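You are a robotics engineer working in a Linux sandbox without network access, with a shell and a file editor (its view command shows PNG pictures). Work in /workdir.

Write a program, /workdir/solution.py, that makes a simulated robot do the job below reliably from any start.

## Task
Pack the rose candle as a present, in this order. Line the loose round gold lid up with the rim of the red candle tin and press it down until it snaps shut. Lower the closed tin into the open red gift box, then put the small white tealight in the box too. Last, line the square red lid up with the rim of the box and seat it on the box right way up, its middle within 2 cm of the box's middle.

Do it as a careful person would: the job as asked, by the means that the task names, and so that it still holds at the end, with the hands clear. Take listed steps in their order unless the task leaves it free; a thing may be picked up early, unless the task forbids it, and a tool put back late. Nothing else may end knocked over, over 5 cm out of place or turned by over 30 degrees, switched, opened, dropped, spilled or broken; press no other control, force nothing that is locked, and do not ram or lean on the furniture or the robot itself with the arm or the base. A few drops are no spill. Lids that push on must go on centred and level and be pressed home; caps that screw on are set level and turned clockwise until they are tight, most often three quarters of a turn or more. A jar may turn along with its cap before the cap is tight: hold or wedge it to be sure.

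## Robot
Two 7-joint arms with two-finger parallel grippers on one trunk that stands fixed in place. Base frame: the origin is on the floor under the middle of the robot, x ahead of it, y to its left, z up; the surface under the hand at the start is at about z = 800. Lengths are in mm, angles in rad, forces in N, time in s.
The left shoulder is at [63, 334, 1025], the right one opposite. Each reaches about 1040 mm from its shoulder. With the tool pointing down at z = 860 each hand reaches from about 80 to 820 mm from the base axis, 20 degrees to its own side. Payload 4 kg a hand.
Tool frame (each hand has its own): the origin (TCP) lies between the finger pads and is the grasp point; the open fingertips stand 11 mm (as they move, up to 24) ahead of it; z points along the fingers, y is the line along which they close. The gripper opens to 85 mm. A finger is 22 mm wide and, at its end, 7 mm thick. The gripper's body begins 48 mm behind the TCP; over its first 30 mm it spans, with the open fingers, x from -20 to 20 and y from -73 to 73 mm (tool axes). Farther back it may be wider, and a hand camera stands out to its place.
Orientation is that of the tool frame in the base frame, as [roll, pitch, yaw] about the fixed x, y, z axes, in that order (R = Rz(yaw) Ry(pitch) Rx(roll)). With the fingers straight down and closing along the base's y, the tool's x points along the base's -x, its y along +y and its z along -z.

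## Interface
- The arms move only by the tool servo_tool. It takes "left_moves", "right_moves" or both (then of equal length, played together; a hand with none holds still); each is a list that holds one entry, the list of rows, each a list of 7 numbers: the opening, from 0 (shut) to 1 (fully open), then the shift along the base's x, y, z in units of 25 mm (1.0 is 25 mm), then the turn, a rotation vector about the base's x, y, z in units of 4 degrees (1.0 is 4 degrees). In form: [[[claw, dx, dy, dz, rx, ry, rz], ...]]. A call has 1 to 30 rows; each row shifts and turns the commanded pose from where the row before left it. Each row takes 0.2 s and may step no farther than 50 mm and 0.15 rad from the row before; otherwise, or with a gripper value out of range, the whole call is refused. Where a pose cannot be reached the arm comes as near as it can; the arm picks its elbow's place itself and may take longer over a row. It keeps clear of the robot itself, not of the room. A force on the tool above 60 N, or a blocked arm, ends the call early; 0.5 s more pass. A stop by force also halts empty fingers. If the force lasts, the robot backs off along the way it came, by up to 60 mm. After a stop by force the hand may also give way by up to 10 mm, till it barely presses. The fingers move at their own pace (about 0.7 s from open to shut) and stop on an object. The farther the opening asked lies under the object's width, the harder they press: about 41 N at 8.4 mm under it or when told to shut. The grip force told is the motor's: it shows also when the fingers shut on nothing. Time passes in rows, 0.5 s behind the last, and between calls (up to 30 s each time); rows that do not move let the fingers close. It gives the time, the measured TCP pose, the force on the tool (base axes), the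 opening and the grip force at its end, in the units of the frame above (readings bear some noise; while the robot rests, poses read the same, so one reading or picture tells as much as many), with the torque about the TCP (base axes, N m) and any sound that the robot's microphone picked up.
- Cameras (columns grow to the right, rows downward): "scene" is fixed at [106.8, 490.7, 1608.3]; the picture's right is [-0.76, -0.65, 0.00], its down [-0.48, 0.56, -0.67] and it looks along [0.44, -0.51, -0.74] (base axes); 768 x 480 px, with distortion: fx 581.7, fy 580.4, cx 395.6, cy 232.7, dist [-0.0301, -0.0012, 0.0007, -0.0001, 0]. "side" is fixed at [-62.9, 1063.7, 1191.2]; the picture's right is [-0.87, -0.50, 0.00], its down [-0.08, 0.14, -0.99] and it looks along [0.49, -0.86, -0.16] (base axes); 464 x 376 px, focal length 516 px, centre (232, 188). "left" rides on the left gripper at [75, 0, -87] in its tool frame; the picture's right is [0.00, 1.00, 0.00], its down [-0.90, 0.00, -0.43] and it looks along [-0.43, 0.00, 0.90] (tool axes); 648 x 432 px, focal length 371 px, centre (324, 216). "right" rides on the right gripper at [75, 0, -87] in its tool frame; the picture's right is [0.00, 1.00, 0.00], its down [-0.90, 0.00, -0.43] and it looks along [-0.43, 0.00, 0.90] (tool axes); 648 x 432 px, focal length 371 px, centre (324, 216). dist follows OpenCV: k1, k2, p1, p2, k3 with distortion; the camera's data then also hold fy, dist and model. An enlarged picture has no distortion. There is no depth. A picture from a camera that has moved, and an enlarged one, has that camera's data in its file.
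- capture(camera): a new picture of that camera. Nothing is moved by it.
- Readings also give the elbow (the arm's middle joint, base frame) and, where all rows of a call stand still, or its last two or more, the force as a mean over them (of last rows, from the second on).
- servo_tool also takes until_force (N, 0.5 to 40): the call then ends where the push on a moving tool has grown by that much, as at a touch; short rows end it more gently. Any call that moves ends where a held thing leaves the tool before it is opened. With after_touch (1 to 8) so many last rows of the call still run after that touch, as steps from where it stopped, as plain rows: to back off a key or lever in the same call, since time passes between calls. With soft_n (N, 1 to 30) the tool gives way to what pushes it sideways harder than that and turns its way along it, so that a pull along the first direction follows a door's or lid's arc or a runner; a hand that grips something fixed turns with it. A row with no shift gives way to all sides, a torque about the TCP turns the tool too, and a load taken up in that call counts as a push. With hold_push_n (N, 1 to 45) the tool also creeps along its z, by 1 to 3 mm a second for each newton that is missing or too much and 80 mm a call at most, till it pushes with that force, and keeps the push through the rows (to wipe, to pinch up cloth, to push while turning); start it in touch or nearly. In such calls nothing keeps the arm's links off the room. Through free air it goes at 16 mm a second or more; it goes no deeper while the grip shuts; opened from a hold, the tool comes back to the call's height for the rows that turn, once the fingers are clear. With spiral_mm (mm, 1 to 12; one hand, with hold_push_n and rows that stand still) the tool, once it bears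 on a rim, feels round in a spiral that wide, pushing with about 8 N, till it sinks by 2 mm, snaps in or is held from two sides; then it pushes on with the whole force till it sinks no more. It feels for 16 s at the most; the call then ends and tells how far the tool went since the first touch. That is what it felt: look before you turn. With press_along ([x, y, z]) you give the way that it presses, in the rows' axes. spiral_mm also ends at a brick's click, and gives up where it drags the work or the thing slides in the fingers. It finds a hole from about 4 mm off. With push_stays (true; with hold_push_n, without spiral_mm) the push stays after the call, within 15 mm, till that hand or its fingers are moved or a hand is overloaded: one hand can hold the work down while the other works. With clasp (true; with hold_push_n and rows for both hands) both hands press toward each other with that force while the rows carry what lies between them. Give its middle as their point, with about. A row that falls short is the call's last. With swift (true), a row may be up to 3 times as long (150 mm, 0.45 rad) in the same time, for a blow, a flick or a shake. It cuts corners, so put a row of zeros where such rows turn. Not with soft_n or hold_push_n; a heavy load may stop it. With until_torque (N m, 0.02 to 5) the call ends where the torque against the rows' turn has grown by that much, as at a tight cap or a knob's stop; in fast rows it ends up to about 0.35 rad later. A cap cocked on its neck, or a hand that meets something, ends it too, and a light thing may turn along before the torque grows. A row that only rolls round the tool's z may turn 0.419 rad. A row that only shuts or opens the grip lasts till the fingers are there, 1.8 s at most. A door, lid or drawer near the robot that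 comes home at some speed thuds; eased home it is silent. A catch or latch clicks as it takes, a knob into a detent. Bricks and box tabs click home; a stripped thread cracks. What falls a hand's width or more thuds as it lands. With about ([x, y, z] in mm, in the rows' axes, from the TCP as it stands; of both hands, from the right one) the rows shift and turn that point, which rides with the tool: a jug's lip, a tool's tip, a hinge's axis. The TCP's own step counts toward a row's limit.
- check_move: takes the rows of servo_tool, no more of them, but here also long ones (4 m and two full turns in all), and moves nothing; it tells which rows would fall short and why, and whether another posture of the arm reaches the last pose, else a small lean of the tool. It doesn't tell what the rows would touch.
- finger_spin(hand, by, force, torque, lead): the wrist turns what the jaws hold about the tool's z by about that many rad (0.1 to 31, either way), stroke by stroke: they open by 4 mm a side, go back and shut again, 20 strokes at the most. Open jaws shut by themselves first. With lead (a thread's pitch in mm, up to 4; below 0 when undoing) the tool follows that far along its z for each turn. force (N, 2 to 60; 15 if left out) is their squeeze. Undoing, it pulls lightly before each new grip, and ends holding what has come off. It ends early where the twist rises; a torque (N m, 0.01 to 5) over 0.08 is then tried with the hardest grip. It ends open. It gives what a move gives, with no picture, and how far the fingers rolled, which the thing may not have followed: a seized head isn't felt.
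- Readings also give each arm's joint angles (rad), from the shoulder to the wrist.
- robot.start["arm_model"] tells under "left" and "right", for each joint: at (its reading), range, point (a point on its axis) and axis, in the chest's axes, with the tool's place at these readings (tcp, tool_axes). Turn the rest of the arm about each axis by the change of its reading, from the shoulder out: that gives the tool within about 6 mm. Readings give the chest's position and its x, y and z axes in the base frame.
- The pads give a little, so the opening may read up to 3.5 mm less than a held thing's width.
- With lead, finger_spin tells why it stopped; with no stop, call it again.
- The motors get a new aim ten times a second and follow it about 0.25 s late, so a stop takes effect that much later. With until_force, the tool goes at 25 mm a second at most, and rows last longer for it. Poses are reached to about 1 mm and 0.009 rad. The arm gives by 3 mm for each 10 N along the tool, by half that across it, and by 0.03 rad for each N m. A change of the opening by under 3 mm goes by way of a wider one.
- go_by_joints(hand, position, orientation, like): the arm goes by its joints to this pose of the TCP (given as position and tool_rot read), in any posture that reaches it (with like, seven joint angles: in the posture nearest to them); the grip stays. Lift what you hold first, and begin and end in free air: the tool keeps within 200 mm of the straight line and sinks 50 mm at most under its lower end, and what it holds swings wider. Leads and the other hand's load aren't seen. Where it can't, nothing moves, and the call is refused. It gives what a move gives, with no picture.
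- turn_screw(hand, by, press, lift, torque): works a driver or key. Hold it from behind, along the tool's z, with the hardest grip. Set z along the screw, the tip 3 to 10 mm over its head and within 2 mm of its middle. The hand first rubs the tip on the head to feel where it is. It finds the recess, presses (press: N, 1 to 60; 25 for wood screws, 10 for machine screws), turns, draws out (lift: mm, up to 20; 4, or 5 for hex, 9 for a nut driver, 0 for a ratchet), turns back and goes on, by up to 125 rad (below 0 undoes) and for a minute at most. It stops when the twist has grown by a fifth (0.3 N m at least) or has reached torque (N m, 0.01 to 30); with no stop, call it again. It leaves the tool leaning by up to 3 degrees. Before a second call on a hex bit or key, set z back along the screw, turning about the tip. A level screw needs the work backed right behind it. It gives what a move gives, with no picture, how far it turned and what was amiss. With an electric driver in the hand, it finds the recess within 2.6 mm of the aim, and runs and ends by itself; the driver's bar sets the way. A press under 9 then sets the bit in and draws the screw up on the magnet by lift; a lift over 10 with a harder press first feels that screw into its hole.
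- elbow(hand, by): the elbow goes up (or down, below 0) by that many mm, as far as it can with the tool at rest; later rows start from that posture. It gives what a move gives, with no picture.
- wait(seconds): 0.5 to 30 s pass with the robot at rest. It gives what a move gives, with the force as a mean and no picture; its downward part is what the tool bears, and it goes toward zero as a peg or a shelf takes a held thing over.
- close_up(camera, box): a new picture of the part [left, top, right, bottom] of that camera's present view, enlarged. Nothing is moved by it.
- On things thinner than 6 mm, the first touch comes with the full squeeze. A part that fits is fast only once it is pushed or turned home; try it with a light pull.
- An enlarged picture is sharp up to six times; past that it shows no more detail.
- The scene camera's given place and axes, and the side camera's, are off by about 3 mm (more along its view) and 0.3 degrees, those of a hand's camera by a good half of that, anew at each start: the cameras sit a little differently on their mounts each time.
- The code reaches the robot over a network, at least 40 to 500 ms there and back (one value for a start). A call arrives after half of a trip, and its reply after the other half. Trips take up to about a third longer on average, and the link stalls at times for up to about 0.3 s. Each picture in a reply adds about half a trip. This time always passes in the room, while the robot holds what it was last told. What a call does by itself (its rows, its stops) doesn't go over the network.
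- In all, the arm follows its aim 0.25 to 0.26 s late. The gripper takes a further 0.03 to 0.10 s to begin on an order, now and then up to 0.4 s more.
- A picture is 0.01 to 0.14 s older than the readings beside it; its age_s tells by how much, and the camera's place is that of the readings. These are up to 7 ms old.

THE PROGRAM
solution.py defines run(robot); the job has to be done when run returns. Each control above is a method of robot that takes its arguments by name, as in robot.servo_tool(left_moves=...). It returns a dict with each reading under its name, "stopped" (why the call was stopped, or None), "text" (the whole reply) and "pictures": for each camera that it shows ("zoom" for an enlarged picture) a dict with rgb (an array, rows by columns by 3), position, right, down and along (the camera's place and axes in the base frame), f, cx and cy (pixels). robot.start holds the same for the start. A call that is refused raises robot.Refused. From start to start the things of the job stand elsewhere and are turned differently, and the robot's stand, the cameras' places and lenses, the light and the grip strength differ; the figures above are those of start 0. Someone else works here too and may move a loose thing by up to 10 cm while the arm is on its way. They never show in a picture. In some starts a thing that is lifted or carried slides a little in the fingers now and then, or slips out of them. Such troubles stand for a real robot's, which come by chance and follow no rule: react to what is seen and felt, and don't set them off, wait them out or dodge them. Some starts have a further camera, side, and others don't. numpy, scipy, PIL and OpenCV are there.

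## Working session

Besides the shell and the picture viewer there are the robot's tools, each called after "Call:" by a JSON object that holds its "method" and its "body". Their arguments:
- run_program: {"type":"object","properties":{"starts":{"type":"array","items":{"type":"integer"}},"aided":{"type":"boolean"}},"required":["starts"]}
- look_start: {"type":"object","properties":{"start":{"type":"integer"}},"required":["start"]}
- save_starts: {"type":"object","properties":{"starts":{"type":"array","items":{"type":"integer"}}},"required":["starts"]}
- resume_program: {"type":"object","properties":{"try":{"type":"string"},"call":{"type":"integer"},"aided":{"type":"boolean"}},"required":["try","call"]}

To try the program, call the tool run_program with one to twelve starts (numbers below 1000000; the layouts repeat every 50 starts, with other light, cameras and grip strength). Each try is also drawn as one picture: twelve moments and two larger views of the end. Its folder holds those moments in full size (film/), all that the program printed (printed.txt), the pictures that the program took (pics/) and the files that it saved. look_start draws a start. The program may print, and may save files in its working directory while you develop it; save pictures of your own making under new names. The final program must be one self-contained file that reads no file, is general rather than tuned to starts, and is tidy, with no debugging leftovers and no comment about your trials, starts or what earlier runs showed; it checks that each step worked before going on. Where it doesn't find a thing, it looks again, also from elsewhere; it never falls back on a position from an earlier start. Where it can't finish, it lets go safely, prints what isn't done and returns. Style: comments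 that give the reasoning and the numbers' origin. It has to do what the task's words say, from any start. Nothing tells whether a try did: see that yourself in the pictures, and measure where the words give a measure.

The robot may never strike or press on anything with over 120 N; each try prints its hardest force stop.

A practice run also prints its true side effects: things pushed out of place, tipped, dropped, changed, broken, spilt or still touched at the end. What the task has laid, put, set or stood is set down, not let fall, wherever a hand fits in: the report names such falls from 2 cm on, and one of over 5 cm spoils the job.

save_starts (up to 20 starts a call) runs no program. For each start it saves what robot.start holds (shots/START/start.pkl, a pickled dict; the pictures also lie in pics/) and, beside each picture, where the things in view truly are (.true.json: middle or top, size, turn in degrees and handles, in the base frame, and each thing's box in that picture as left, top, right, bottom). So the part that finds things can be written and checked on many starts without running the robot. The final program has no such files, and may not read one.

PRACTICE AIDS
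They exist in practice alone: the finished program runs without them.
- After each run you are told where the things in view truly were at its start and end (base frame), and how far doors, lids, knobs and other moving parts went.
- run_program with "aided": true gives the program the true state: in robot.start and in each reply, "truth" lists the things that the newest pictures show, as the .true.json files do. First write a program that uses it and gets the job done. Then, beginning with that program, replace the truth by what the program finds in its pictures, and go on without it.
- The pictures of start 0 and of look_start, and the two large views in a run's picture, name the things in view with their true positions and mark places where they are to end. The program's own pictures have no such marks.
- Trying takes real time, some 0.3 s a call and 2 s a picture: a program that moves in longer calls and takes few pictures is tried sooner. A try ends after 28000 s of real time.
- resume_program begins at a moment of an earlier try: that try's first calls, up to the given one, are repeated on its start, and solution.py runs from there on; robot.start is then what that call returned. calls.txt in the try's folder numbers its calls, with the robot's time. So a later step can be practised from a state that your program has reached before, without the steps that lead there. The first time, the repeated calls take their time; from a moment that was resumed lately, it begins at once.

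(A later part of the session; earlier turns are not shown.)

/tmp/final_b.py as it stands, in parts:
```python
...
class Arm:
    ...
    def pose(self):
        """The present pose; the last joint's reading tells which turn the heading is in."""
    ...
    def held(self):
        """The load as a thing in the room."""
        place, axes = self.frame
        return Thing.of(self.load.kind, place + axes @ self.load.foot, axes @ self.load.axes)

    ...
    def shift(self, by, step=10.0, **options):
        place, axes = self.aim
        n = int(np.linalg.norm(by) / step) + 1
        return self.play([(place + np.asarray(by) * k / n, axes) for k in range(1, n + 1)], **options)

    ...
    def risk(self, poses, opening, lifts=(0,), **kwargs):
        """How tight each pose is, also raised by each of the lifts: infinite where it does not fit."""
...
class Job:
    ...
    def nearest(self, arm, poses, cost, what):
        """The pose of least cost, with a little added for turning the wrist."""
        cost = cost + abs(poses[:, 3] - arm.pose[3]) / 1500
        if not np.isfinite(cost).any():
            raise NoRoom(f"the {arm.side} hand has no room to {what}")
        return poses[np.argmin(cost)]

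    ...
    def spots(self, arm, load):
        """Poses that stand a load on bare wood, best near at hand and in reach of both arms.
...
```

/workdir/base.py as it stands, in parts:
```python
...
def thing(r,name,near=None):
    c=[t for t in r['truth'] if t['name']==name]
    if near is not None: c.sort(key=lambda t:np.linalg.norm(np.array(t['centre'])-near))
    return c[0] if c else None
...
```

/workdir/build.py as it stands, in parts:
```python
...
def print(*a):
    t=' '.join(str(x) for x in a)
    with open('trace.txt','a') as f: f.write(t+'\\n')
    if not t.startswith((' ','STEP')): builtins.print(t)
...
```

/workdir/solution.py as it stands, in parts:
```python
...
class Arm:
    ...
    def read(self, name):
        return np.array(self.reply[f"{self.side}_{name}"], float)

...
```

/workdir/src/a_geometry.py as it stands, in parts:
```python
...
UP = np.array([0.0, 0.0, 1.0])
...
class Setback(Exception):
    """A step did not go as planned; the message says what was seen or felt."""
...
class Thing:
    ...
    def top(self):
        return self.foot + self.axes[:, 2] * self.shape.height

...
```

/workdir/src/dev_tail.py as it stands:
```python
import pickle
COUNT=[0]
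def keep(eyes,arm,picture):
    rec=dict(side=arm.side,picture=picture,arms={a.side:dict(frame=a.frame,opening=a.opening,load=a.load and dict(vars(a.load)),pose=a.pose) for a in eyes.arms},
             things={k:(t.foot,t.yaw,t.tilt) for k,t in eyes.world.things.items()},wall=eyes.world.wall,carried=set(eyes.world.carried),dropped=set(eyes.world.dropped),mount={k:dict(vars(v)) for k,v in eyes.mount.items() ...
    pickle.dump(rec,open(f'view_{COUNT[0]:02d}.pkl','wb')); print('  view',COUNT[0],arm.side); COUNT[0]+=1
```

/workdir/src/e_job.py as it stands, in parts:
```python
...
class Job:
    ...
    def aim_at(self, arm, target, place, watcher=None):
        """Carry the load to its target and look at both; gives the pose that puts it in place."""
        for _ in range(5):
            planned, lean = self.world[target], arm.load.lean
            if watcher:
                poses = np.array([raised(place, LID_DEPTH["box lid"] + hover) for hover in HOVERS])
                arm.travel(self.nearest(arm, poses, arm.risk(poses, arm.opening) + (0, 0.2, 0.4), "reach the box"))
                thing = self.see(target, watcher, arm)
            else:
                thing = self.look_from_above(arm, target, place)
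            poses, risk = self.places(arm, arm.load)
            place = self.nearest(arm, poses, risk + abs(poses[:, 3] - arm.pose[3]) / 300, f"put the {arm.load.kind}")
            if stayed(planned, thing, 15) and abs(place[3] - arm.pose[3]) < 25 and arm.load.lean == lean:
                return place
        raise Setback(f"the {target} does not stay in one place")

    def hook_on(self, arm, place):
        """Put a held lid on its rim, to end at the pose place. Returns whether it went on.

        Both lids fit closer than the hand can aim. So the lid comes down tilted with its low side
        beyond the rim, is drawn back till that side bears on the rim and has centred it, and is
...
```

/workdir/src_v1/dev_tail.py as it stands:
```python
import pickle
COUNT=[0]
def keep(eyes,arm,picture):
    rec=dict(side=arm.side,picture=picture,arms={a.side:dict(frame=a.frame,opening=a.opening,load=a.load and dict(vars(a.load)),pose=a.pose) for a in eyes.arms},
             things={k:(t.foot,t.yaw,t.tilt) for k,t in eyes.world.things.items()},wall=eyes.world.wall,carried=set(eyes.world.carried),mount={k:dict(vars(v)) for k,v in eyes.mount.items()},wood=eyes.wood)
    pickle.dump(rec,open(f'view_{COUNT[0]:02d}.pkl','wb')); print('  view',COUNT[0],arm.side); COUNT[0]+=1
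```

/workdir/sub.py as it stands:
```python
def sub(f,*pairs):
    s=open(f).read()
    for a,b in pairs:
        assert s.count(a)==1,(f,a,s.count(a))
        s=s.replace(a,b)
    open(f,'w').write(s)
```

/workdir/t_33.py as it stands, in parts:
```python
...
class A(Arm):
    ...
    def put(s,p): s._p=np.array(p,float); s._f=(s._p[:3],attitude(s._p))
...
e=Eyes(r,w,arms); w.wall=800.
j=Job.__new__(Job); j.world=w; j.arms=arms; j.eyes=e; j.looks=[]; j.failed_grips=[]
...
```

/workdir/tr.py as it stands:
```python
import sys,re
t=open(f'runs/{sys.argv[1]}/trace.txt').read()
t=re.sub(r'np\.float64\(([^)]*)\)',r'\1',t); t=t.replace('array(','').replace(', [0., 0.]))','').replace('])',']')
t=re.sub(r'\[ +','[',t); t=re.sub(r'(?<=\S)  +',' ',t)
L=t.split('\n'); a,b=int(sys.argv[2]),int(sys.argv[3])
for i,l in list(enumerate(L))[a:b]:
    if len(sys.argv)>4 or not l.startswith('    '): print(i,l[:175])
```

```bash
cd /workdir; for s in 120 121; do echo == $s; python3 tr.py 030_start$s 0 400 v | sed -n '/STEP put_lid_on_box/,$p' | cut -c1-150 | tail -n +12 | head -36; done
```

```text
== 120
147   locate box lid ([623. , -203.5, 800. ], 30.5 merit 1.08 old ('1.08', [0.82, 0.55, 0.64]) moved 0.8 
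148     r t203 [584.7 -232.8 889.7 -141.8 -42.9] err[-2.5 -0.7 -1.6] F[-0.2, 1.0, 0.1] op40.2 q [-0.1 0.5 -0. 2.1 -1.7 0.5 2.4] 
149     r t204 [587.9 -232.6 891.5 -141.2 -42.9] err[-1.7 -1.3 -1.5] F[-1.1, -0.7, 0.7] op40.2 q [-0.1 0.5 -0. 2.1 -1.7 0.5 2.3] 
150     r t206 [588.6 -232.3 858.3 -141.2 -42.9] err[1.4 -0.2 0.4] F[0.5, 0.2, -0.8] op40.2 q [-0.1 0.6 0. 2.1 -1.9 0.5 2.5] {'until_force': 4.0} 
151     r t207 [587.4 -232.6 858.6 -141.2 -42.9] err[1.7 -0.8 1.2] F[-0.4, 0.4, -0.7] op40.2 q [-0.1 0.6 0. 2.1 -1.9 0.5 2.5] 
152     r t210 [587.4 -232.6 858.6 -141.3 -43.2] err[0.2 -0.5 0.7] F[0.3, 0.5, 0.4] op18.1 q [-0.1 0.6 0. 2.1 -1.9 0.5 2.5] 
153     r t211 [587.3 -232.8 883.2 -141.2 -43.1] err[0.1 -0.7 0.3] F[-0.3, -0.2, 0.7] op18.1 q [-0.1 0.5 -0. 2.1 -1.7 0.5 2.4] 
154     r t213 [587.2 -232.6 933.7 -141.2 -43.1] err[0. -0.5 0.8] F[0.4, 0.6, -0.5] op18.1 q [-0.1 0.4 0. 2.1 -1.4 0.5 2. ] 
155     l t218 [494.9 221.1 1083.7 280.1 45.1] err[0.1 -1.1 -1. ] F[-0.7, -0.2, 0.2] op51.0 q [0. 0.3 0.4 1.7 -0.9 1.4 -1.1] 
156     r t223 [619.2 11.5 991.4 -168. -17.5] err[0.6 -1.2 3.3] F[-2.2, -1.8, 3.8] op18.1 q [1. 0.8 0.9 1.1 -0.6 1.2 -0. ] 
157   view 22 left
158   view 23 right
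159   in hand box lid foot change [-15.6 1.4 8.4] lean -25.1 twist 0.8 tilt [-7.2 23.6] sharp 0.53 suits 0.68
160   locate box ([647.6, 19. , 800. ], 4.3 merit 0.71 old ('0.70', [0.46, 0.41, 1.12]) moved 1.1 
161   locate white tin ([542.3, 263.9, 800. ], 0.0 merit 0.86 old ('0.01', [0.03, 0.12, 1.46]) moved 54.4 
162     r t241 [657. -26.5 987.6 -76.9 -42.3] err[0.6 -1.4 0.5] F[0.0, 0.5, -1.1] op18.1 q [0.2 1. 0.2 0.8 -0.9 1.6 1.8] 
163   view 24 left
164   view 25 right
165   in hand box lid foot change [0.3 0. 0.2] lean -0.1 twist 0.1 tilt [0.5 -1.1] sharp 0.56 suits 0.77
166   locate box ([648.4, 23. , 800. ], 6.0 merit 0.74 old ('0.74', [0.53, 0.41, 1.28]) moved 4.1 
167     r t256 [659.2 -22.4 974. -75. -42.2] err[0.5 -1.3 0.9] F[0.3, 0.9, -0.2] op18.1 q [0.2 1. 0.2 0.8 -0.9 1.6 1.8] 
168     r t257 [649.1 -13.5 973.1 -74.8 -37.1] err[-0. -1.4 0.3] F[-0.7, -0.1, 0.0] op18.1 q [0.3 0.9 0.2 0.9 -0.8 1.5 1.8] 
169     r t258 [648.9 -12.9 973.3 -75.4 -37.8] err[-0.3 -2.1 0.8] F[-0.7, -0.4, -0.3] op18.1 q [0.3 0.9 0.2 0.9 -0.8 1.5 1.8] 
170     r t260 [649.6 -12.6 959. -75.5 -37.8] err[0.5 -0.5 7.5] F[0.0, -0.3, 0.1] op18.1 q [0.3 0.9 0.2 0.9 -0.8 1.4 1.8] {'until_force': 1.5} stopped
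171   hook: met True low side under rim 8.8 of 10.2
172     r t262 [657.7 -17.6 961.1 -74.9 -37.2] err[-0.1 0.2 0.3] F[-0.5, 1.4, -0.4] op18.1 q [0.3 0.9 0.2 0.8 -0.8 1.5 1.8] 
173     r t263 [664.5 -23.4 947.4 -74.8 -41.9] err[-0.6 0.3 0.3] F[-0.1, 1.3, -1.0] op18.1 q [0.2 1. 0.2 0.7 -0.9 1.6 1.8] {'until_force': 6.0} 
174     r t264 [664.5 -23.5 947.1 -74.8 -41.9] err[-0.6 0.2 0. ] F[0.0, 0.2, -0.1] op18.1 q [0.2 1. 0.2 0.7 -0.9 1.6 1.8] 
175     r t266 [665.3 -24. 929.5 -74.8 -41.9] err[0.2 -0.3 5.8] F[0.2, -0.2, 0.5] op18.1 q [0.2 1.1 0.2 0.8 -0.9 1.5 1.8] {'until_force': 4.0} stopped
176   hook: sunk 25.7 moved [5.4 -3.4 -25.7]
177     r t268 [665. -23.1 929.8 -74.9 -41.9] err[-0.3 0.9 0.3] F[0.3, 0.1, 1.0] op39.6 q [0.2 1.1 0.2 0.8 -0.9 1.5 1.8] 
178     r t269 [665.3 -23.3 979.9 -74.9 -41.9] err[0. 0.7 0.4] F[0.1, 0.6, -1.2] op39.6 q [0.2 1. 0.2 0.7 -0.9 1.6 1.7] 
179   view 26 left
180   view 27 right
181   locate box lid ([653.4, 19. , 871.6], -83.3, [-0., 1.]) merit 1.15 old ('1.15', [0.78, 0.53, 1.58]) moved 0.7 
182   SEATED [5. -4. 1.1] [-0. 0.7]
== 121
146     r t229 [551.4 -321.5 890.4 -128.8 -41.9] err[-1.1 -0.1 -1.1] F[0.2, 0.1, -0.6] op40.1 q [-0.4 0.6 -0.1 2. -1.2 0.7 2.3] 
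147     r t230 [552.9 -320.7 891.9 -128.3 -41.9] err[-0.7 0.7 -0.7] F[0.7, -0.5, -0.2] op40.1 q [-0.4 0.6 -0.1 2. -1.2 0.7 2.2] 
148     r t233 [552.4 -321.2 858.7 -128.3 -41.9] err[-0.1 0.2 0.7] F[0.5, -0.7, 0.3] op40.1 q [-0.5 0.6 -0.1 2. -1.2 0.7 2.4] {'until_force': 4.0} 
149     r t234 [552.7 -321.2 858. -128.9 -41.9] err[0.1 0.5 0.7] F[0.1, -1.3, -0.1] op40.1 q [-0.5 0.6 -0.1 2. -1.2 0.7 2.4] 
150     r t236 [552.9 -321.3 858.1 -128.7 -41.9] err[0.4 0.1 0.1] F[0.3, -0.2, 0.1] op18.0 q [-0.5 0.6 -0.1 2. -1.2 0.7 2.4] 
151     r t238 [552.8 -320.7 882.4 -128.7 -41.9] err[0.3 0.7 -0.6] F[-1.0, -0.7, 0.3] op18.0 q [-0.5 0.6 -0.1 2. -1.2 0.7 2.3] 
152     r t240 [552.8 -321.5 932.7 -128.7 -41.9] err[0.3 -0.1 -0.3] F[0.2, -0.2, -0.8] op18.0 q [-0.4 0.5 -0. 2. -1.1 0.8 2.1] 
153     l t246 [510.3 219.5 1083.1 279.2 45.2] err[-0.4 -0.5 -1.6] F[-0.4, 0.1, 0.1] op77.2 q [0.1 0.3 0.4 1.6 -0.9 1.5 -1.1] 
154     r t251 [526.3 -7.8 990.6 -169.5 -10.8] err[1.2 0.1 3.2] F[-0.7, -2.4, 5.2] op18.5 q [1.1 0.6 0.9 1.3 -0.5 1.2 -0.1] 
155   view 22 left
156   view 23 right
157   in hand box lid foot change [-15.9 2. 10.7] lean -26.3 twist 1.5 tilt [-6.8 24.7] sharp 0.44 suits 0.68
158   locate box ([547.5, -4. , 800. ], 0.9 merit 0.97 old ('0.97', [0.58, 0.48, 0.9 ]) moved 2.7 
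159     r t259 [553.6 -45.3 987.3 -80. -36.3] err[0.5 0.6 -0.9] F[0.8, 0.8, -1.0] op18.2 q [0.3 0.6 0.2 1.4 -0.8 1.3 1.9] 
160   view 24 left
161   view 25 right
162   in hand box lid foot change [1.1 -0.6 -0. ] lean 0.2 twist -0.2 tilt [0.4 -1.2] sharp 0.51 suits 0.75
163   locate box ([550.1, 13.1, 800. ], 10.2 merit 0.91 old ('0.91', [0.64, 0.44, 1.23]) moved 17.3 
164     r t264 [563.5 -26.9 986.7 -70.7 -36.6] err[0.2 1. -0.8] F[0.4, 0.7, 0.1] op18.2 q [0.3 0.7 0.2 1.2 -0.8 1.4 1.9] 
165   view 26 left
166   view 27 right
167   in hand box lid foot change [-0. -0.2 0. ] lean -0.1 twist -0.2 tilt [0.8 -1.5] sharp 0.52 suits 0.73
168   locate box ([551.5, 14.2, 800. ], 12.1, [-0., 0.]) merit 0.97 old ('0.97', [0.58, 0.48, 1.1 ]) moved 1.7 
169     r t268 [566.5 -25.2 973.2 -68.9 -36.4] err[0.5 1.2 -0.4] F[-0.3, 0.2, -1.2] op18.2 q [0.3 0.8 0.2 1.2 -0.8 1.4 2. ] 
170     r t270 [556.5 -16.9 973.3 -68.8 -31.5] err[0.5 1.4 0.1] F[0.4, 0.5, -0.2] op18.2 q [0.4 0.7 0.2 1.2 -0.7 1.4 1.9] 
171     r t271 [556. -18.4 973.3 -68.9 -31.6] err[0.4 1.3 0.3] F[-0.6, -0.4, 0.3] op18.2 q [0.4 0.7 0.2 1.2 -0.7 1.3 1.9] 
172     r t273 [556. -18.5 958.8 -68.9 -31.7] err[-0. -0.2 6.9] F[-0.2, -1.0, 0.1] op18.2 q [0.4 0.7 0.2 1.3 -0.7 1.3 2. ] {'until_force': 1.5} stoppe
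173   hook: met True low side under rim 10.4 of 10.2
174     r t275 [564.7 -23.8 959.6 -68.9 -31.7] err[-0.2 -0.3 0.1] F[-0.3, 0.5, 0.0] op18.2 q [0.4 0.7 0.2 1.2 -0.7 1.4 2. ] 
175     r t277 [572.7 -28.7 945.2 -68.6 -36.3] err[-0.1 -0.2 -0.7] F[0.0, -0.4, 0.2] op18.2 q [0.3 0.8 0.2 1.1 -0.8 1.4 2. ] {'until_force': 6.0} 
176     r t278 [572.6 -28.6 945.4 -68.6 -36.1] err[-0.2 -0.1 -0.5] F[-1.1, -0.4, -0.6] op18.2 q [0.3 0.8 0.2 1.1 -0.8 1.4 2. ] 
177     r t280 [572.9 -28.9 930.6 -68.6 -36.1] err[0.1 -0.4 5.9] F[-0.5, 0.4, 0.8] op18.2 q [0.3 0.8 0.2 1.1 -0.8 1.4 2. ] {'until_force': 4.0} stoppe
178   hook: sunk 25.1 moved [5.1 -3.4 -25.1]
179     r t282 [572.9 -28.9 930.7 -68.7 -36.1] err[0. 0. 0.1] F[0.0, 0.4, 0.1] op40.4 q [0.3 0.8 0.2 1.1 -0.8 1.4 2. ] 
180     r t284 [572.7 -28.7 981.4 -68.6 -36. ] err[-0.2 0.2 0.8] F[-0.8, 0.3, 1.0] op40.4 q [0.3 0.8 0.2 1.1 -0.7 1.5 1.9] 
181   view 28 left
```

```bash
cd /workdir && python3 - <<'EOF'
from sub import sub
sub('src/e_job.py',
('''                return place
        raise Setback(f"the {target} does not stay in one place")
''','''                return place
            # A load that has swung may bear on the rim, and would drag it along as the hand turns.
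            lift = thing.top[2] + 15 - arm.held.lowest
            if lift > 5 and np.isfinite(arm.risk(arm.pose[None], arm.opening, lifts=(lift,))[0]):
                arm.shift(UP * lift)
        raise Setback(f"the {target} does not stay in one place")
'''))
EOF
python3 build.py && export OMP_NUM_THREADS=1 && SWING=33 python3 fake.py "range(0,16)" v | cut -c1-200; ASIDE="closed tin" python3 fake.py "range(16,28)" v | cut -c1-200; python3 fake.py "range(28,44)"; echo done
```

```text
0 14 174 ['swung 54 -9', 'Setback: the right hand has no room to put the box lid.', 'The present is packed.'] 1 []
1 10 123 ['swung -43 -8', 'The present is packed.'] 0 []
2 10 125 ['swung 50 -8', 'The present is packed.'] 0 []
3 11 125 ['swung -54 -9', 'The present is packed.'] 0 []
4 10 121 ['swung 33 -8', 'The present is packed.'] 0 []
5 8 121 ['swung 54 -9', 'The present is packed.'] 0 []
6 11 183 ['swung -58 -9', 'Setback: the right hand has no room to put the box lid.', 'The present is packed.'] 1 []
7 7 126 ['swung -43 -8', 'The present is packed.'] 0 []
8 10 126 ['swung -50 -8', 'The present is packed.'] 0 []
9 8 123 ['swung -43 -8', 'The present is packed.'] 0 []
10 8 129 ['swung 50 -8', 'The present is packed.'] 0 []
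11 8 131 ['swung 50 -8', 'The present is packed.'] 0 []
12 10 130 ['swung -43 -8', 'The present is packed.'] 0 []
13 14 127 ['swung -43 -8', 'The present is packed.'] 0 []
14 11 120 ['swung -43 -8', 'The present is packed.'] 0 []
15 14 121 ['swung 33 -8', 'The present is packed.'] 0 []
16 13 161 ['Setback: forced.', 'The present is packed.'] 1 []
17 18 159 ['Setback: forced.', 'The present is packed.'] 1 []
18 17 180 ['Setback: forced.', 'The present is packed.'] 1 []
19 16 174 ['Setback: forced.', 'The present is packed.'] 1 []
20 19 167 ['Setback: forced.', 'The present is packed.'] 1 []
21 19 156 ['Setback: forced.', 'The present is packed.'] 1 []
22 20 167 ['Setback: forced.', 'The present is packed.'] 1 []
23 22 163 ['Setback: forced.', 'The present is packed.'] 1 []
24 20 164 ['Setback: forced.', 'The present is packed.'] 1 []
25 18 159 ['Setback: forced.', 'The present is packed.'] 1 []
26 18 161 ['Setback: forced.', 'The present is packed.'] 1 []
27 18 168 ['Setback: forced.', 'The present is packed.'] 1 []
done
```

```bash
cd /workdir && OMP_NUM_THREADS=1 python3 - <<'EOF' 2>&1 | tail -3
from t_33 import *
L.put([290,520,1120,90,0])
print(j.nearest(R,*j.spots(R,R.load),'x'))
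e.doubted={'box'}; print(j.nearest(R,*j.spots(R,R.load),'x'))
EOF
python3 build.py final && awk 'length>120{print FILENAME": "FNR": "length}' solution.py; grep -n "print\|DEV\|DEBUG\|truth\|open(\|keep(\|trace" solution.py; cp solution.py /tmp/final_c.py; diff /tmp/final_b.py /tmp/final_c.py; md5sum solution.py
```

```text
  wall 802.0 87.4
[ 574.9 -228.1  856.9 -220.     0. ]
[ 554.9 -228.1  856.9 -220.     0. ]
1637:                print(f"Setback: {setback}.")
1654:                print(f"Setback: {setback}.")
1659:        print(f"Not done: {undone}." if undone else "The present is packed.")
132a133,136
>     def turned(self, pivot, axis, degrees):
>         swing = turn(axis, degrees)
>         return Thing.of(self.kind, pivot + swing @ (self.foot - pivot), swing @ self.axes)
> 
300a305
>         self.stretch = []         # the y of each place where a thing was seen: there the table is sure to be
323a329
>         self.stretch.append(thing.foot[1])
934c940,943
<             found.append(judge(looks, Thing.lying(kind, heading + turns[way], pitch, spin).shifted(near[at]), others))
---
>             thing = Thing.lying(kind, heading + turns[way], pitch, spin).shifted(near[at])
>             if shape.square:      # colours place a large plain thing only roughly, most of all when it is half hidden
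>                 thing = fit(looks, thing, (8, 8, 0, 0, 0, 5), others)[0]
>             found.append(judge(looks, thing, others))
1035c1044
<         kind = arm.load.kind
---
>         kind, others, (place, axes) = arm.load.kind, self.others(arm.load.kind), arm.frame
1037,1039c1046,1053
<         thing, sharp = fit(looks, arm.held, (3, 3, 3, slant, slant, 3 * arm.held.shape.square), self.others(kind))
<         suits = likeness(looks, thing, others=self.others(kind))[0][0]
<         place, axes = arm.frame
---
>         pads = place + axes[:, 2] * (fingertip(arm.load.width) - 8)
>         tries = []
>         # A fit reaches some 5 degrees. The box lid hangs off its middle, so its weight may swing it farther.
>         for swing in range(-48, 49, 8) if kind == "box lid" else [0]:
>             thing, sharp = fit(looks, arm.held.turned(pads, axes[:, 1], swing),
>                                (3, 3, 3, slant, slant, 3 * arm.held.shape.square), others)
>             tries.append((thing, sharp, likeness(looks, thing, others=others)[0][0]))
>         thing, sharp, suits = max(tries, key=lambda t: t[1] * t[2])
1222,1223c1236,1237
<         """Places on the table this far from its front and back, along the stretch where the things are."""
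<         ys = [thing.foot[1] for thing in self.world.things.values()]
---
>         """Places on the table this far from its front and back, along the stretch where things have stood."""
>         ys = self.world.stretch
1308a1323,1325
>         # What was not found in its place may stand 100 mm from it, and the hand's camera juts out as far again.
>         for lost in (thing for thing in things if thing.kind in self.eyes.doubted):
>             cost += np.linalg.norm(feet - lost.foot, axis=1) < lost.shape.half + 230
1412a1430,1433
>             # A load that has swung may bear on the rim, and would drag it along as the hand turns.
>             lift = thing.top[2] + 15 - arm.held.lowest
>             if lift > 5 and np.isfinite(arm.risk(arm.pose[None], arm.opening, lifts=(lift,))[0]):
>                 arm.shift(UP * lift)
1470c1491
<         if not met or short > 8:
---
>         if not met or short > 15:      # up to that, it has slid down between the pads
8a14472f174bd0c36043b6a73f2fc24b  solution.py
```

Call:
{"method": "run_program", "body": {"starts": [40,41,42,43,44,45,46,47,48,49]}}

```text
start 40: the program ran to its end; ended at 299 s after 130 calls; force stops 0; side effects: none; picture: runs/031_start40/film.png
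truly, at the start (base frame, mm): rose tin candle middle [821.0, 372.0, 823.0], turned -3.0 degrees; gift box middle [640.0, -90.0, 848.0], turned 163.0 degrees; tealight middle [741.0, 157.0, 808.0], turned -31.0 degrees; box lid middle [742.0, -272.0, 826.0], turned 173.0 degrees; taper candle middle [569.0, 490.0, 809.0], turned 5.0 degrees
truly, at the end (base frame, mm): rose tin candle middle [653.0, -107.0, 827.0], turned -43.0 degrees; gift box middle [644.0, -89.0, 848.0], turned 163.0 degrees; tealight middle [654.0, -107.0, 862.0], turned -32.0 degrees; box lid middle [645.0, -89.0, 897.0], turned 163.0 degrees; taper candle middle [569.0, 490.0, 809.0], turned 5.0 degrees
truly, parts that move: top sideboard drawer slides from 0 (shut) to 308 (open) mm: 0 at the start, 0 to 0 on the way, 0 at the end; middle sideboard drawer slides from 0 (shut) to 308 (open) mm: 0 at the start, 0 to 0 on the way, 0 at the end
The present is packed.

start 41: the program ran to its end; ended at 277 s after 126 calls; force stops 0; side effects: none; picture: runs/031_start41/film.png
truly, at the start (base frame, mm): rose tin candle middle [778.0, 312.0, 823.0], turned -91.0 degrees; gift box middle [599.0, 17.0, 848.0], turned 11.0 degrees; tealight middle [559.0, 151.0, 808.0], turned 156.0 degrees; box lid middle [727.0, -229.0, 826.0], turned -63.0 degrees; tin lid middle [540.0, 330.0, 805.0], turned -90.0 degrees; tin lid middle [650.0, 430.0, 844.0], turned -90.0 degrees; vanilla tin candle middle [610.0, 230.0, 823.0], turned -90.0 degrees; sage tin candle middle [650.0, 430.0, 823.0], turned -90.0 degrees; jar candle middle [778.0, 310.0, 1405.0], turned -90.0 degrees; taper candle middle [569.0, 590.0, 809.0], turned 5.0 degrees
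truly, at the end (base frame, mm): rose tin candle middle [614.0, 27.0, 827.0], turned -60.0 degrees; gift box middle [605.0, 14.0, 848.0], turned 11.0 degrees; tealight middle [614.0, 27.0, 862.0], turned -168.0 degrees; box lid middle [605.0, 13.0, 897.0], turned 11.0 degrees; taper candle middle [569.0, 590.0, 809.0], turned 5.0 degrees
truly, parts that move: top sideboard drawer slides from 0 (shut) to 308 (open) mm: 0 at the start, 0 to 0 on the way, 0 at the end; middle sideboard drawer slides from 0 (shut) to 308 (open) mm: 0 at the start, 0 to 0 on the way, 0 at the end
The present is packed.

start 42: the program ran to its end; ended at 264 s after 130 calls; force stops 0; side effects: none; picture: runs/031_start42/film.png
truly, at the start (base frame, mm): rose tin candle middle [719.0, 258.0, 823.0], turned -1.0 degrees; gift box middle [704.0, 23.0, 848.0], turned 118.0 degrees; tealight middle [546.0, 34.0, 808.0], turned -98.0 degrees; box lid middle [702.0, -182.0, 826.0], turned 144.0 degrees; tin lid middle [540.0, 280.0, 805.0], turned -90.0 degrees; vanilla tin candle middle [610.0, 180.0, 823.0], turned -90.0 degrees; jar candle middle [778.0, 260.0, 1405.0], turned -90.0 degrees
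truly, at the end (base frame, mm): rose tin candle middle [723.0, 16.0, 827.0], turned 30.0 degrees; gift box middle [709.0, 21.0, 848.0], turned 117.0 degrees; tealight middle [721.0, 17.0, 862.0], turned -138.0 degrees; box lid middle [709.0, 20.0, 897.0], turned -153.0 degrees; taper candle middle [569.0, 540.0, 809.0], turned 5.0 degrees
truly, parts that move: top sideboard drawer slides from 0 (shut) to 308 (open) mm: 0 at the start, 0 to 0 on the way, 0 at the end; middle sideboard drawer slides from 0 (shut) to 308 (open) mm: 0 at the start, 0 to 0 on the way, 0 at the end; right sideboard door turns from 0 (shut) to 108 (open) degrees: 0 at the start, 0 to 0 on the way, 0 at the end
The present is packed.

start 43: the program ran to its end; ended at 286 s after 124 calls; force stops 0; side effects: none; picture: runs/031_start43/film.png
truly, at the start (base frame, mm): rose tin candle middle [687.0, 319.0, 823.0], turned -83.0 degrees; gift box middle [638.0, 46.0, 848.0], turned -166.0 degrees; tealight middle [499.0, -100.0, 808.0], turned -47.0 degrees; box lid middle [630.0, -216.0, 826.0], turned 20.0 degrees; tin lid middle [440.0, 280.0, 805.0], turned -90.0 degrees; vanilla tin candle middle [510.0, 180.0, 823.0], turned -90.0 degrees; tin lid middle [550.0, 380.0, 844.0], turned -90.0 degrees; glass storage jar middle [678.0, 80.0, 1442.0], turned -90.0 degrees; sage tin candle middle [550.0, 380.0, 823.0], turned -90.0 degrees
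truly, at the end (base frame, mm): rose tin candle middle [653.0, 61.0, 827.0], turned -86.0 degrees; gift box middle [640.0, 42.0, 848.0], turned -167.0 degrees; tealight middle [654.0, 63.0, 862.0], turned -97.0 degrees; box lid middle [641.0, 42.0, 897.0], turned 13.0 degrees; taper candle middle [469.0, 540.0, 809.0], turned 5.0 degrees; taper candle middle [529.0, 540.0, 809.0], turned 5.0 degrees; tin lid middle [550.0, 380.0, 844.0], turned -90.0 degrees; sage tin candle middle [550.0, 380.0, 823.0], turned -90.0 degrees
truly, parts that move: top sideboard drawer slides from 0 (shut) to 308 (open) mm: 0 at the start, 0 to 0 on the way, 0 at the end; right sideboard door turns from 0 (shut) to 108 (open) degrees: 0 at the start, 0 to 0 on the way, 0 at the end
The present is packed.

start 44: the program ran to its end; ended at 358 s after 153 calls; force stops 0; side effects: none; picture: runs/031_start44/film.png
truly, at the start (base frame, mm): rose tin candle middle [704.0, 156.0, 823.0], turned 170.0 degrees; gift box middle [537.0, 11.0, 848.0], turned -144.0 degrees; tealight middle [446.0, 227.0, 808.0], turned -115.0 degrees; box lid middle [686.0, -231.0, 826.0], turned 107.0 degrees; tin lid middle [490.0, 330.0, 805.0], turned -90.0 degrees; vanilla tin candle middle [560.0, 230.0, 823.0], turned -90.0 degrees; tin lid middle [600.0, 430.0, 844.0], turned -90.0 degrees
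truly, at the end (base frame, mm): rose tin candle middle [544.0, 10.0, 827.0], turned -164.0 degrees; gift box middle [542.0, 11.0, 848.0], turned -144.0 degrees; tealight middle [543.0, 10.0, 862.0], turned -109.0 degrees; box lid middle [543.0, 11.0, 897.0], turned 126.0 degrees; taper candle middle [519.0, 590.0, 809.0], turned 5.0 degrees; tin lid middle [600.0, 430.0, 844.0], turned -90.0 degrees; taper candle middle [579.0, 590.0, 809.0], turned 5.0 degrees; sage tin candle middle [600.0, 430.0, 823.0], turned -90.0 degrees
truly, parts that move: top sideboard drawer slides from 0 (shut) to 308 (open) mm: 0 at the start, 0 to 0 on the way, 0 at the end; right sideboard door turns from 0 (shut) to 108 (open) degrees: 0 at the start, 0 to 0 on the way, 0 at the end
Setback: the closed tin slipped out of the fingers.
The present is packed.

start 45: the program ran to its end; ended at 264 s after 125 calls; force stops 0; side effects: none; picture: runs/031_start45/film.png
truly, at the start (base frame, mm): rose tin candle middle [669.0, 231.0, 823.0], turned 173.0 degrees; gift box middle [615.0, 39.0, 848.0], turned -92.0 degrees; tealight middle [506.0, 18.0, 808.0], turned -99.0 degrees; box lid middle [516.0, -181.0, 826.0], turned 131.0 degrees; tin lid middle [490.0, 280.0, 805.0], turned -90.0 degrees; vanilla tin candle middle [560.0, 180.0, 823.0], turned -90.0 degrees; tin lid middle [600.0, 380.0, 844.0], turned -90.0 degrees; sage tin candle middle [600.0, 380.0, 823.0], turned -90.0 degrees; jar candle middle [728.0, 260.0, 1405.0], turned -90.0 degrees
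truly, at the end (base frame, mm): rose tin candle middle [631.0, 55.0, 827.0], turned 173.0 degrees; gift box middle [620.0, 43.0, 848.0], turned -93.0 degrees; tealight middle [630.0, 54.0, 862.0], turned -80.0 degrees; box lid middle [620.0, 44.0, 897.0], turned 177.0 degrees; taper candle middle [519.0, 540.0, 809.0], turned 5.0 degrees; taper candle middle [579.0, 540.0, 809.0], turned 5.0 degrees; tin lid middle [600.0, 380.0, 844.0], turned -90.0 degrees
truly, parts that move: top sideboard drawer slides from 0 (shut) to 308 (open) mm: 0 at the start, 0 to 0 on the way, 0 at the end; right sideboard door turns from 0 (shut) to 108 (open) degrees: 0 at the start, 0 to 0 on the way, 0 at the end
The present is packed.

start 46: the program ran to its end; ended at 282 s after 142 calls; force stops 0; side effects: none; picture: runs/031_start46/film.png
truly, at the start (base frame, mm): rose tin candle middle [698.0, 166.0, 823.0], turned 17.0 degrees; gift box middle [692.0, 6.0, 848.0], turned -65.0 degrees; tealight middle [487.0, 356.0, 808.0], turned -140.0 degrees; box lid middle [672.0, -222.0, 826.0], turned -73.0 degrees; vanilla tin candle middle [560.0, 180.0, 823.0], turned -90.0 degrees; tin lid middle [490.0, 280.0, 805.0], turned -90.0 degrees
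truly, at the end (base frame, mm): rose tin candle middle [713.0, -2.0, 827.0], turned 45.0 degrees; gift box middle [696.0, 4.0, 848.0], turned -64.0 degrees; tealight middle [713.0, 0.0, 862.0], turned -83.0 degrees; box lid middle [697.0, 4.0, 897.0], turned 25.0 degrees; taper candle middle [519.0, 540.0, 809.0], turned 5.0 degrees; taper candle middle [579.0, 540.0, 809.0], turned 5.0 degrees; tin lid middle [600.0, 380.0, 844.0], turned -90.0 degrees; sage tin candle middle [600.0, 380.0, 823.0], turned -90.0 degrees
truly, parts that move: top sideboard drawer slides from 0 (shut) to 308 (open) mm: 0 at the start, 0 to 0 on the way, 0 at the end; middle sideboard drawer slides from 0 (shut) to 308 (open) mm: 0 at the start, 0 to 0 on the way, 0 at the end
The present is packed.

start 47: the program ran to its end; ended at 312 s after 129 calls; force stops 0; side effects: none; picture: runs/031_start47/film.png
truly, at the start (base frame, mm): rose tin candle middle [765.0, 344.0, 823.0], turned 67.0 degrees; gift box middle [652.0, -93.0, 848.0], turned 131.0 degrees; tealight middle [533.0, 125.0, 808.0], turned 40.0 degrees; box lid middle [685.0, -316.0, 826.0], turned -67.0 degrees; vanilla tin candle middle [610.0, 130.0, 823.0], turned -90.0 degrees
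truly, at the end (base frame, mm): rose tin candle middle [677.0, -94.0, 827.0], turned 28.0 degrees; gift box middle [659.0, -92.0, 848.0], turned 131.0 degrees; tealight middle [677.0, -95.0, 862.0], turned -11.0 degrees; box lid middle [659.0, -92.0, 897.0], turned -49.0 degrees; taper candle middle [569.0, 490.0, 809.0], turned 5.0 degrees
truly, parts that move: top sideboard drawer slides from 0 (shut) to 308 (open) mm: 0 at the start, 0 to 0 on the way, 0 at the end; middle sideboard drawer slides from 0 (shut) to 308 (open) mm: 0 at the start, 0 to 0 on the way, 0 at the end
The present is packed.

start 48: the program ran to its end; ended at 264 s after 127 calls; force stops 0; side effects: none; picture: runs/031_start48/film.png
truly, at the start (base frame, mm): rose tin candle middle [839.0, 200.0, 823.0], turned -110.0 degrees; gift box middle [724.0, 41.0, 848.0], turned -20.0 degrees; tealight middle [511.0, -31.0, 808.0], turned -65.0 degrees; box lid middle [617.0, -191.0, 826.0], turned 54.0 degrees; tin lid middle [540.0, 280.0, 805.0], turned -90.0 degrees; vanilla tin candle middle [610.0, 180.0, 823.0], turned -90.0 degrees; tin lid middle [650.0, 380.0, 844.0], turned -90.0 degrees
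truly, at the end (base frame, mm): rose tin candle middle [750.0, 50.0, 827.0], turned -92.0 degrees; gift box middle [729.0, 42.0, 848.0], turned -20.0 degrees; tealight middle [750.0, 50.0, 862.0], turned -80.0 degrees; box lid middle [730.0, 41.0, 897.0], turned -20.0 degrees; taper candle middle [569.0, 540.0, 809.0], turned 5.0 degrees
truly, parts that move: top sideboard drawer slides from 0 (shut) to 308 (open) mm: 0 at the start, 0 to 0 on the way, 0 at the end; right sideboard door turns from 0 (shut) to 108 (open) degrees: 0 at the start, 0 to 0 on the way, 0 at the end
The present is packed.

start 49: the program ran to its end; ended at 314 s after 128 calls; force stops 0; side effects: none; picture: runs/031_start49/film.png
truly, at the start (base frame, mm): rose tin candle middle [644.0, 532.0, 823.0], turned -171.0 degrees; gift box middle [585.0, 80.0, 848.0], turned 28.0 degrees; tealight middle [450.0, 235.0, 808.0], turned 74.0 degrees; box lid middle [628.0, -130.0, 826.0], turned 76.0 degrees; tin lid middle [600.0, 430.0, 844.0], turned -90.0 degrees; tin lid middle [490.0, 330.0, 805.0], turned -90.0 degrees; sage tin candle middle [600.0, 430.0, 823.0], turned -90.0 degrees; taper candle middle [519.0, 590.0, 809.0], turned 5.0 degrees; vanilla tin candle middle [560.0, 230.0, 823.0], turned -90.0 degrees; taper candle middle [579.0, 590.0, 809.0], turned 5.0 degrees
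truly, at the end (base frame, mm): rose tin candle middle [598.0, 74.0, 827.0], turned -172.0 degrees; gift box middle [591.0, 78.0, 848.0], turned 28.0 degrees; tealight middle [597.0, 72.0, 862.0], turned 73.0 degrees; box lid middle [591.0, 77.0, 897.0], turned 28.0 degrees; taper candle middle [519.0, 590.0, 809.0], turned 5.0 degrees; tin lid middle [600.0, 430.0, 844.0], turned -90.0 degrees; taper candle middle [579.0, 590.0, 809.0], turned 5.0 degrees; sage tin candle middle [600.0, 430.0, 823.0], turned -90.0 degrees
truly, parts that move: top sideboard drawer slides from 0 (shut) to 308 (open) mm: 0 at the start, 0 to 0 on the way, 0 at the end
The present is packed.
```

```bash
cd /workdir && md5sum solution.py /tmp/final_c.py && wc -l solution.py && python3 -c "import ast;ast.parse(open('solution.py').read());print('ok')" && grep -n -i -E "open\(|pickle|np\.load|imwrite|\.save\(|truth|start [0-9]+|trial|debug" solution.py; ls runs | tail -15; for d in runs/031_*; do echo == $d; cat $d/printed.txt; done
```

```text
8a14472f174bd0c36043b6a73f2fc24b  solution.py
8a14472f174bd0c36043b6a73f2fc24b  /tmp/final_c.py
1663 solution.py
ok
029_start33
030_start120
030_start121
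030_start125
030_start133
031_start40
031_start41
031_start42
031_start43
031_start44
031_start45
031_start46
031_start47
031_start48
031_start49
== runs/031_start40
The present is packed.
== runs/031_start41
The present is packed.
== runs/031_start42
The present is packed.
== runs/031_start43
The present is packed.
== runs/031_start44
Setback: the closed tin slipped out of the fingers.
The present is packed.
== runs/031_start45
The present is packed.
== runs/031_start46
The present is packed.
== runs/031_start47
The present is packed.
== runs/031_start48
The present is packed.
== runs/031_start49
The present is packed.
```

View /workdir/runs/031_start44/film.png

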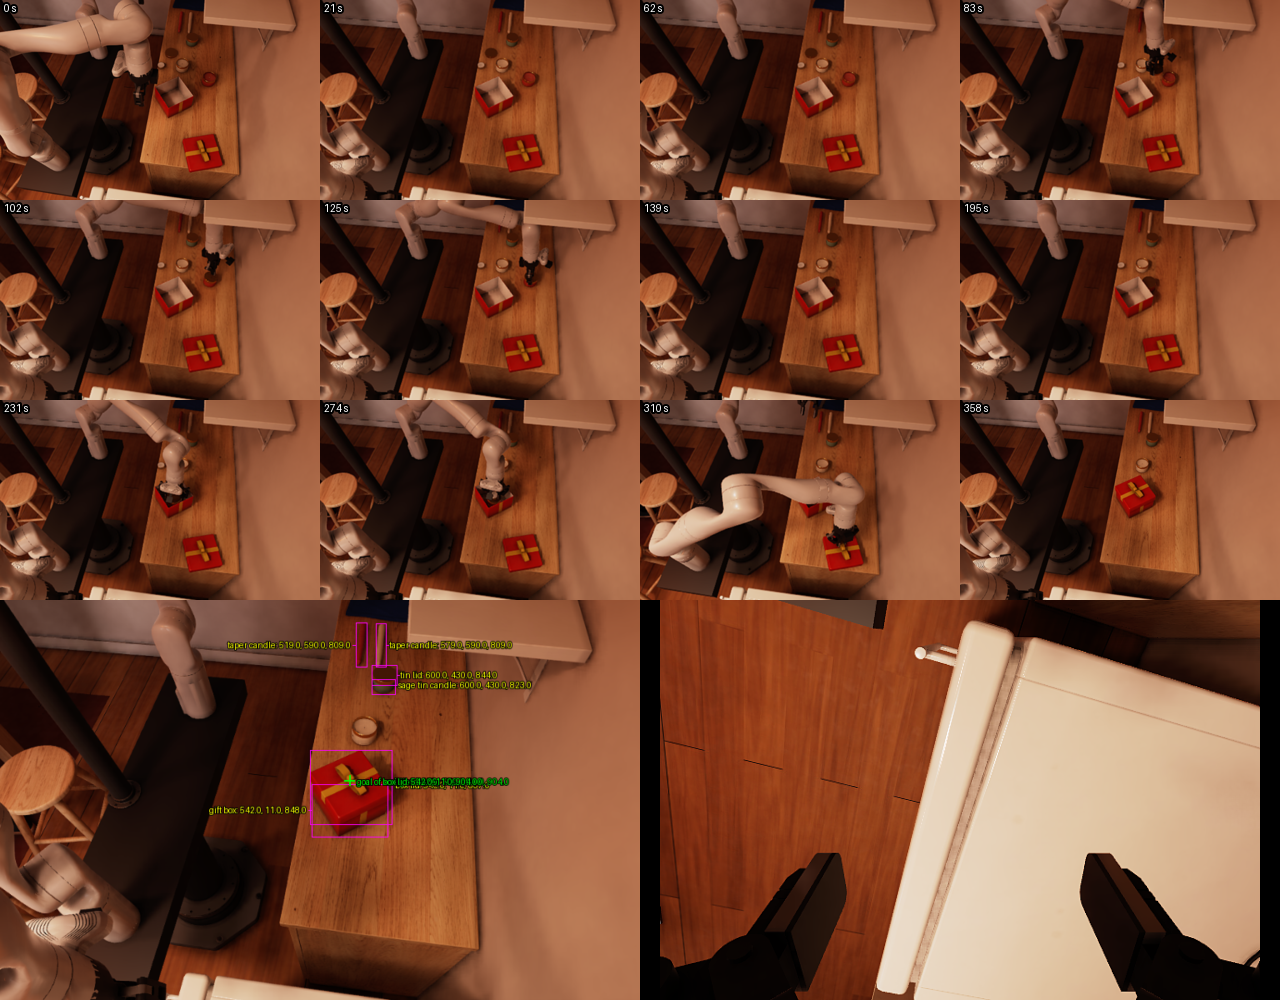

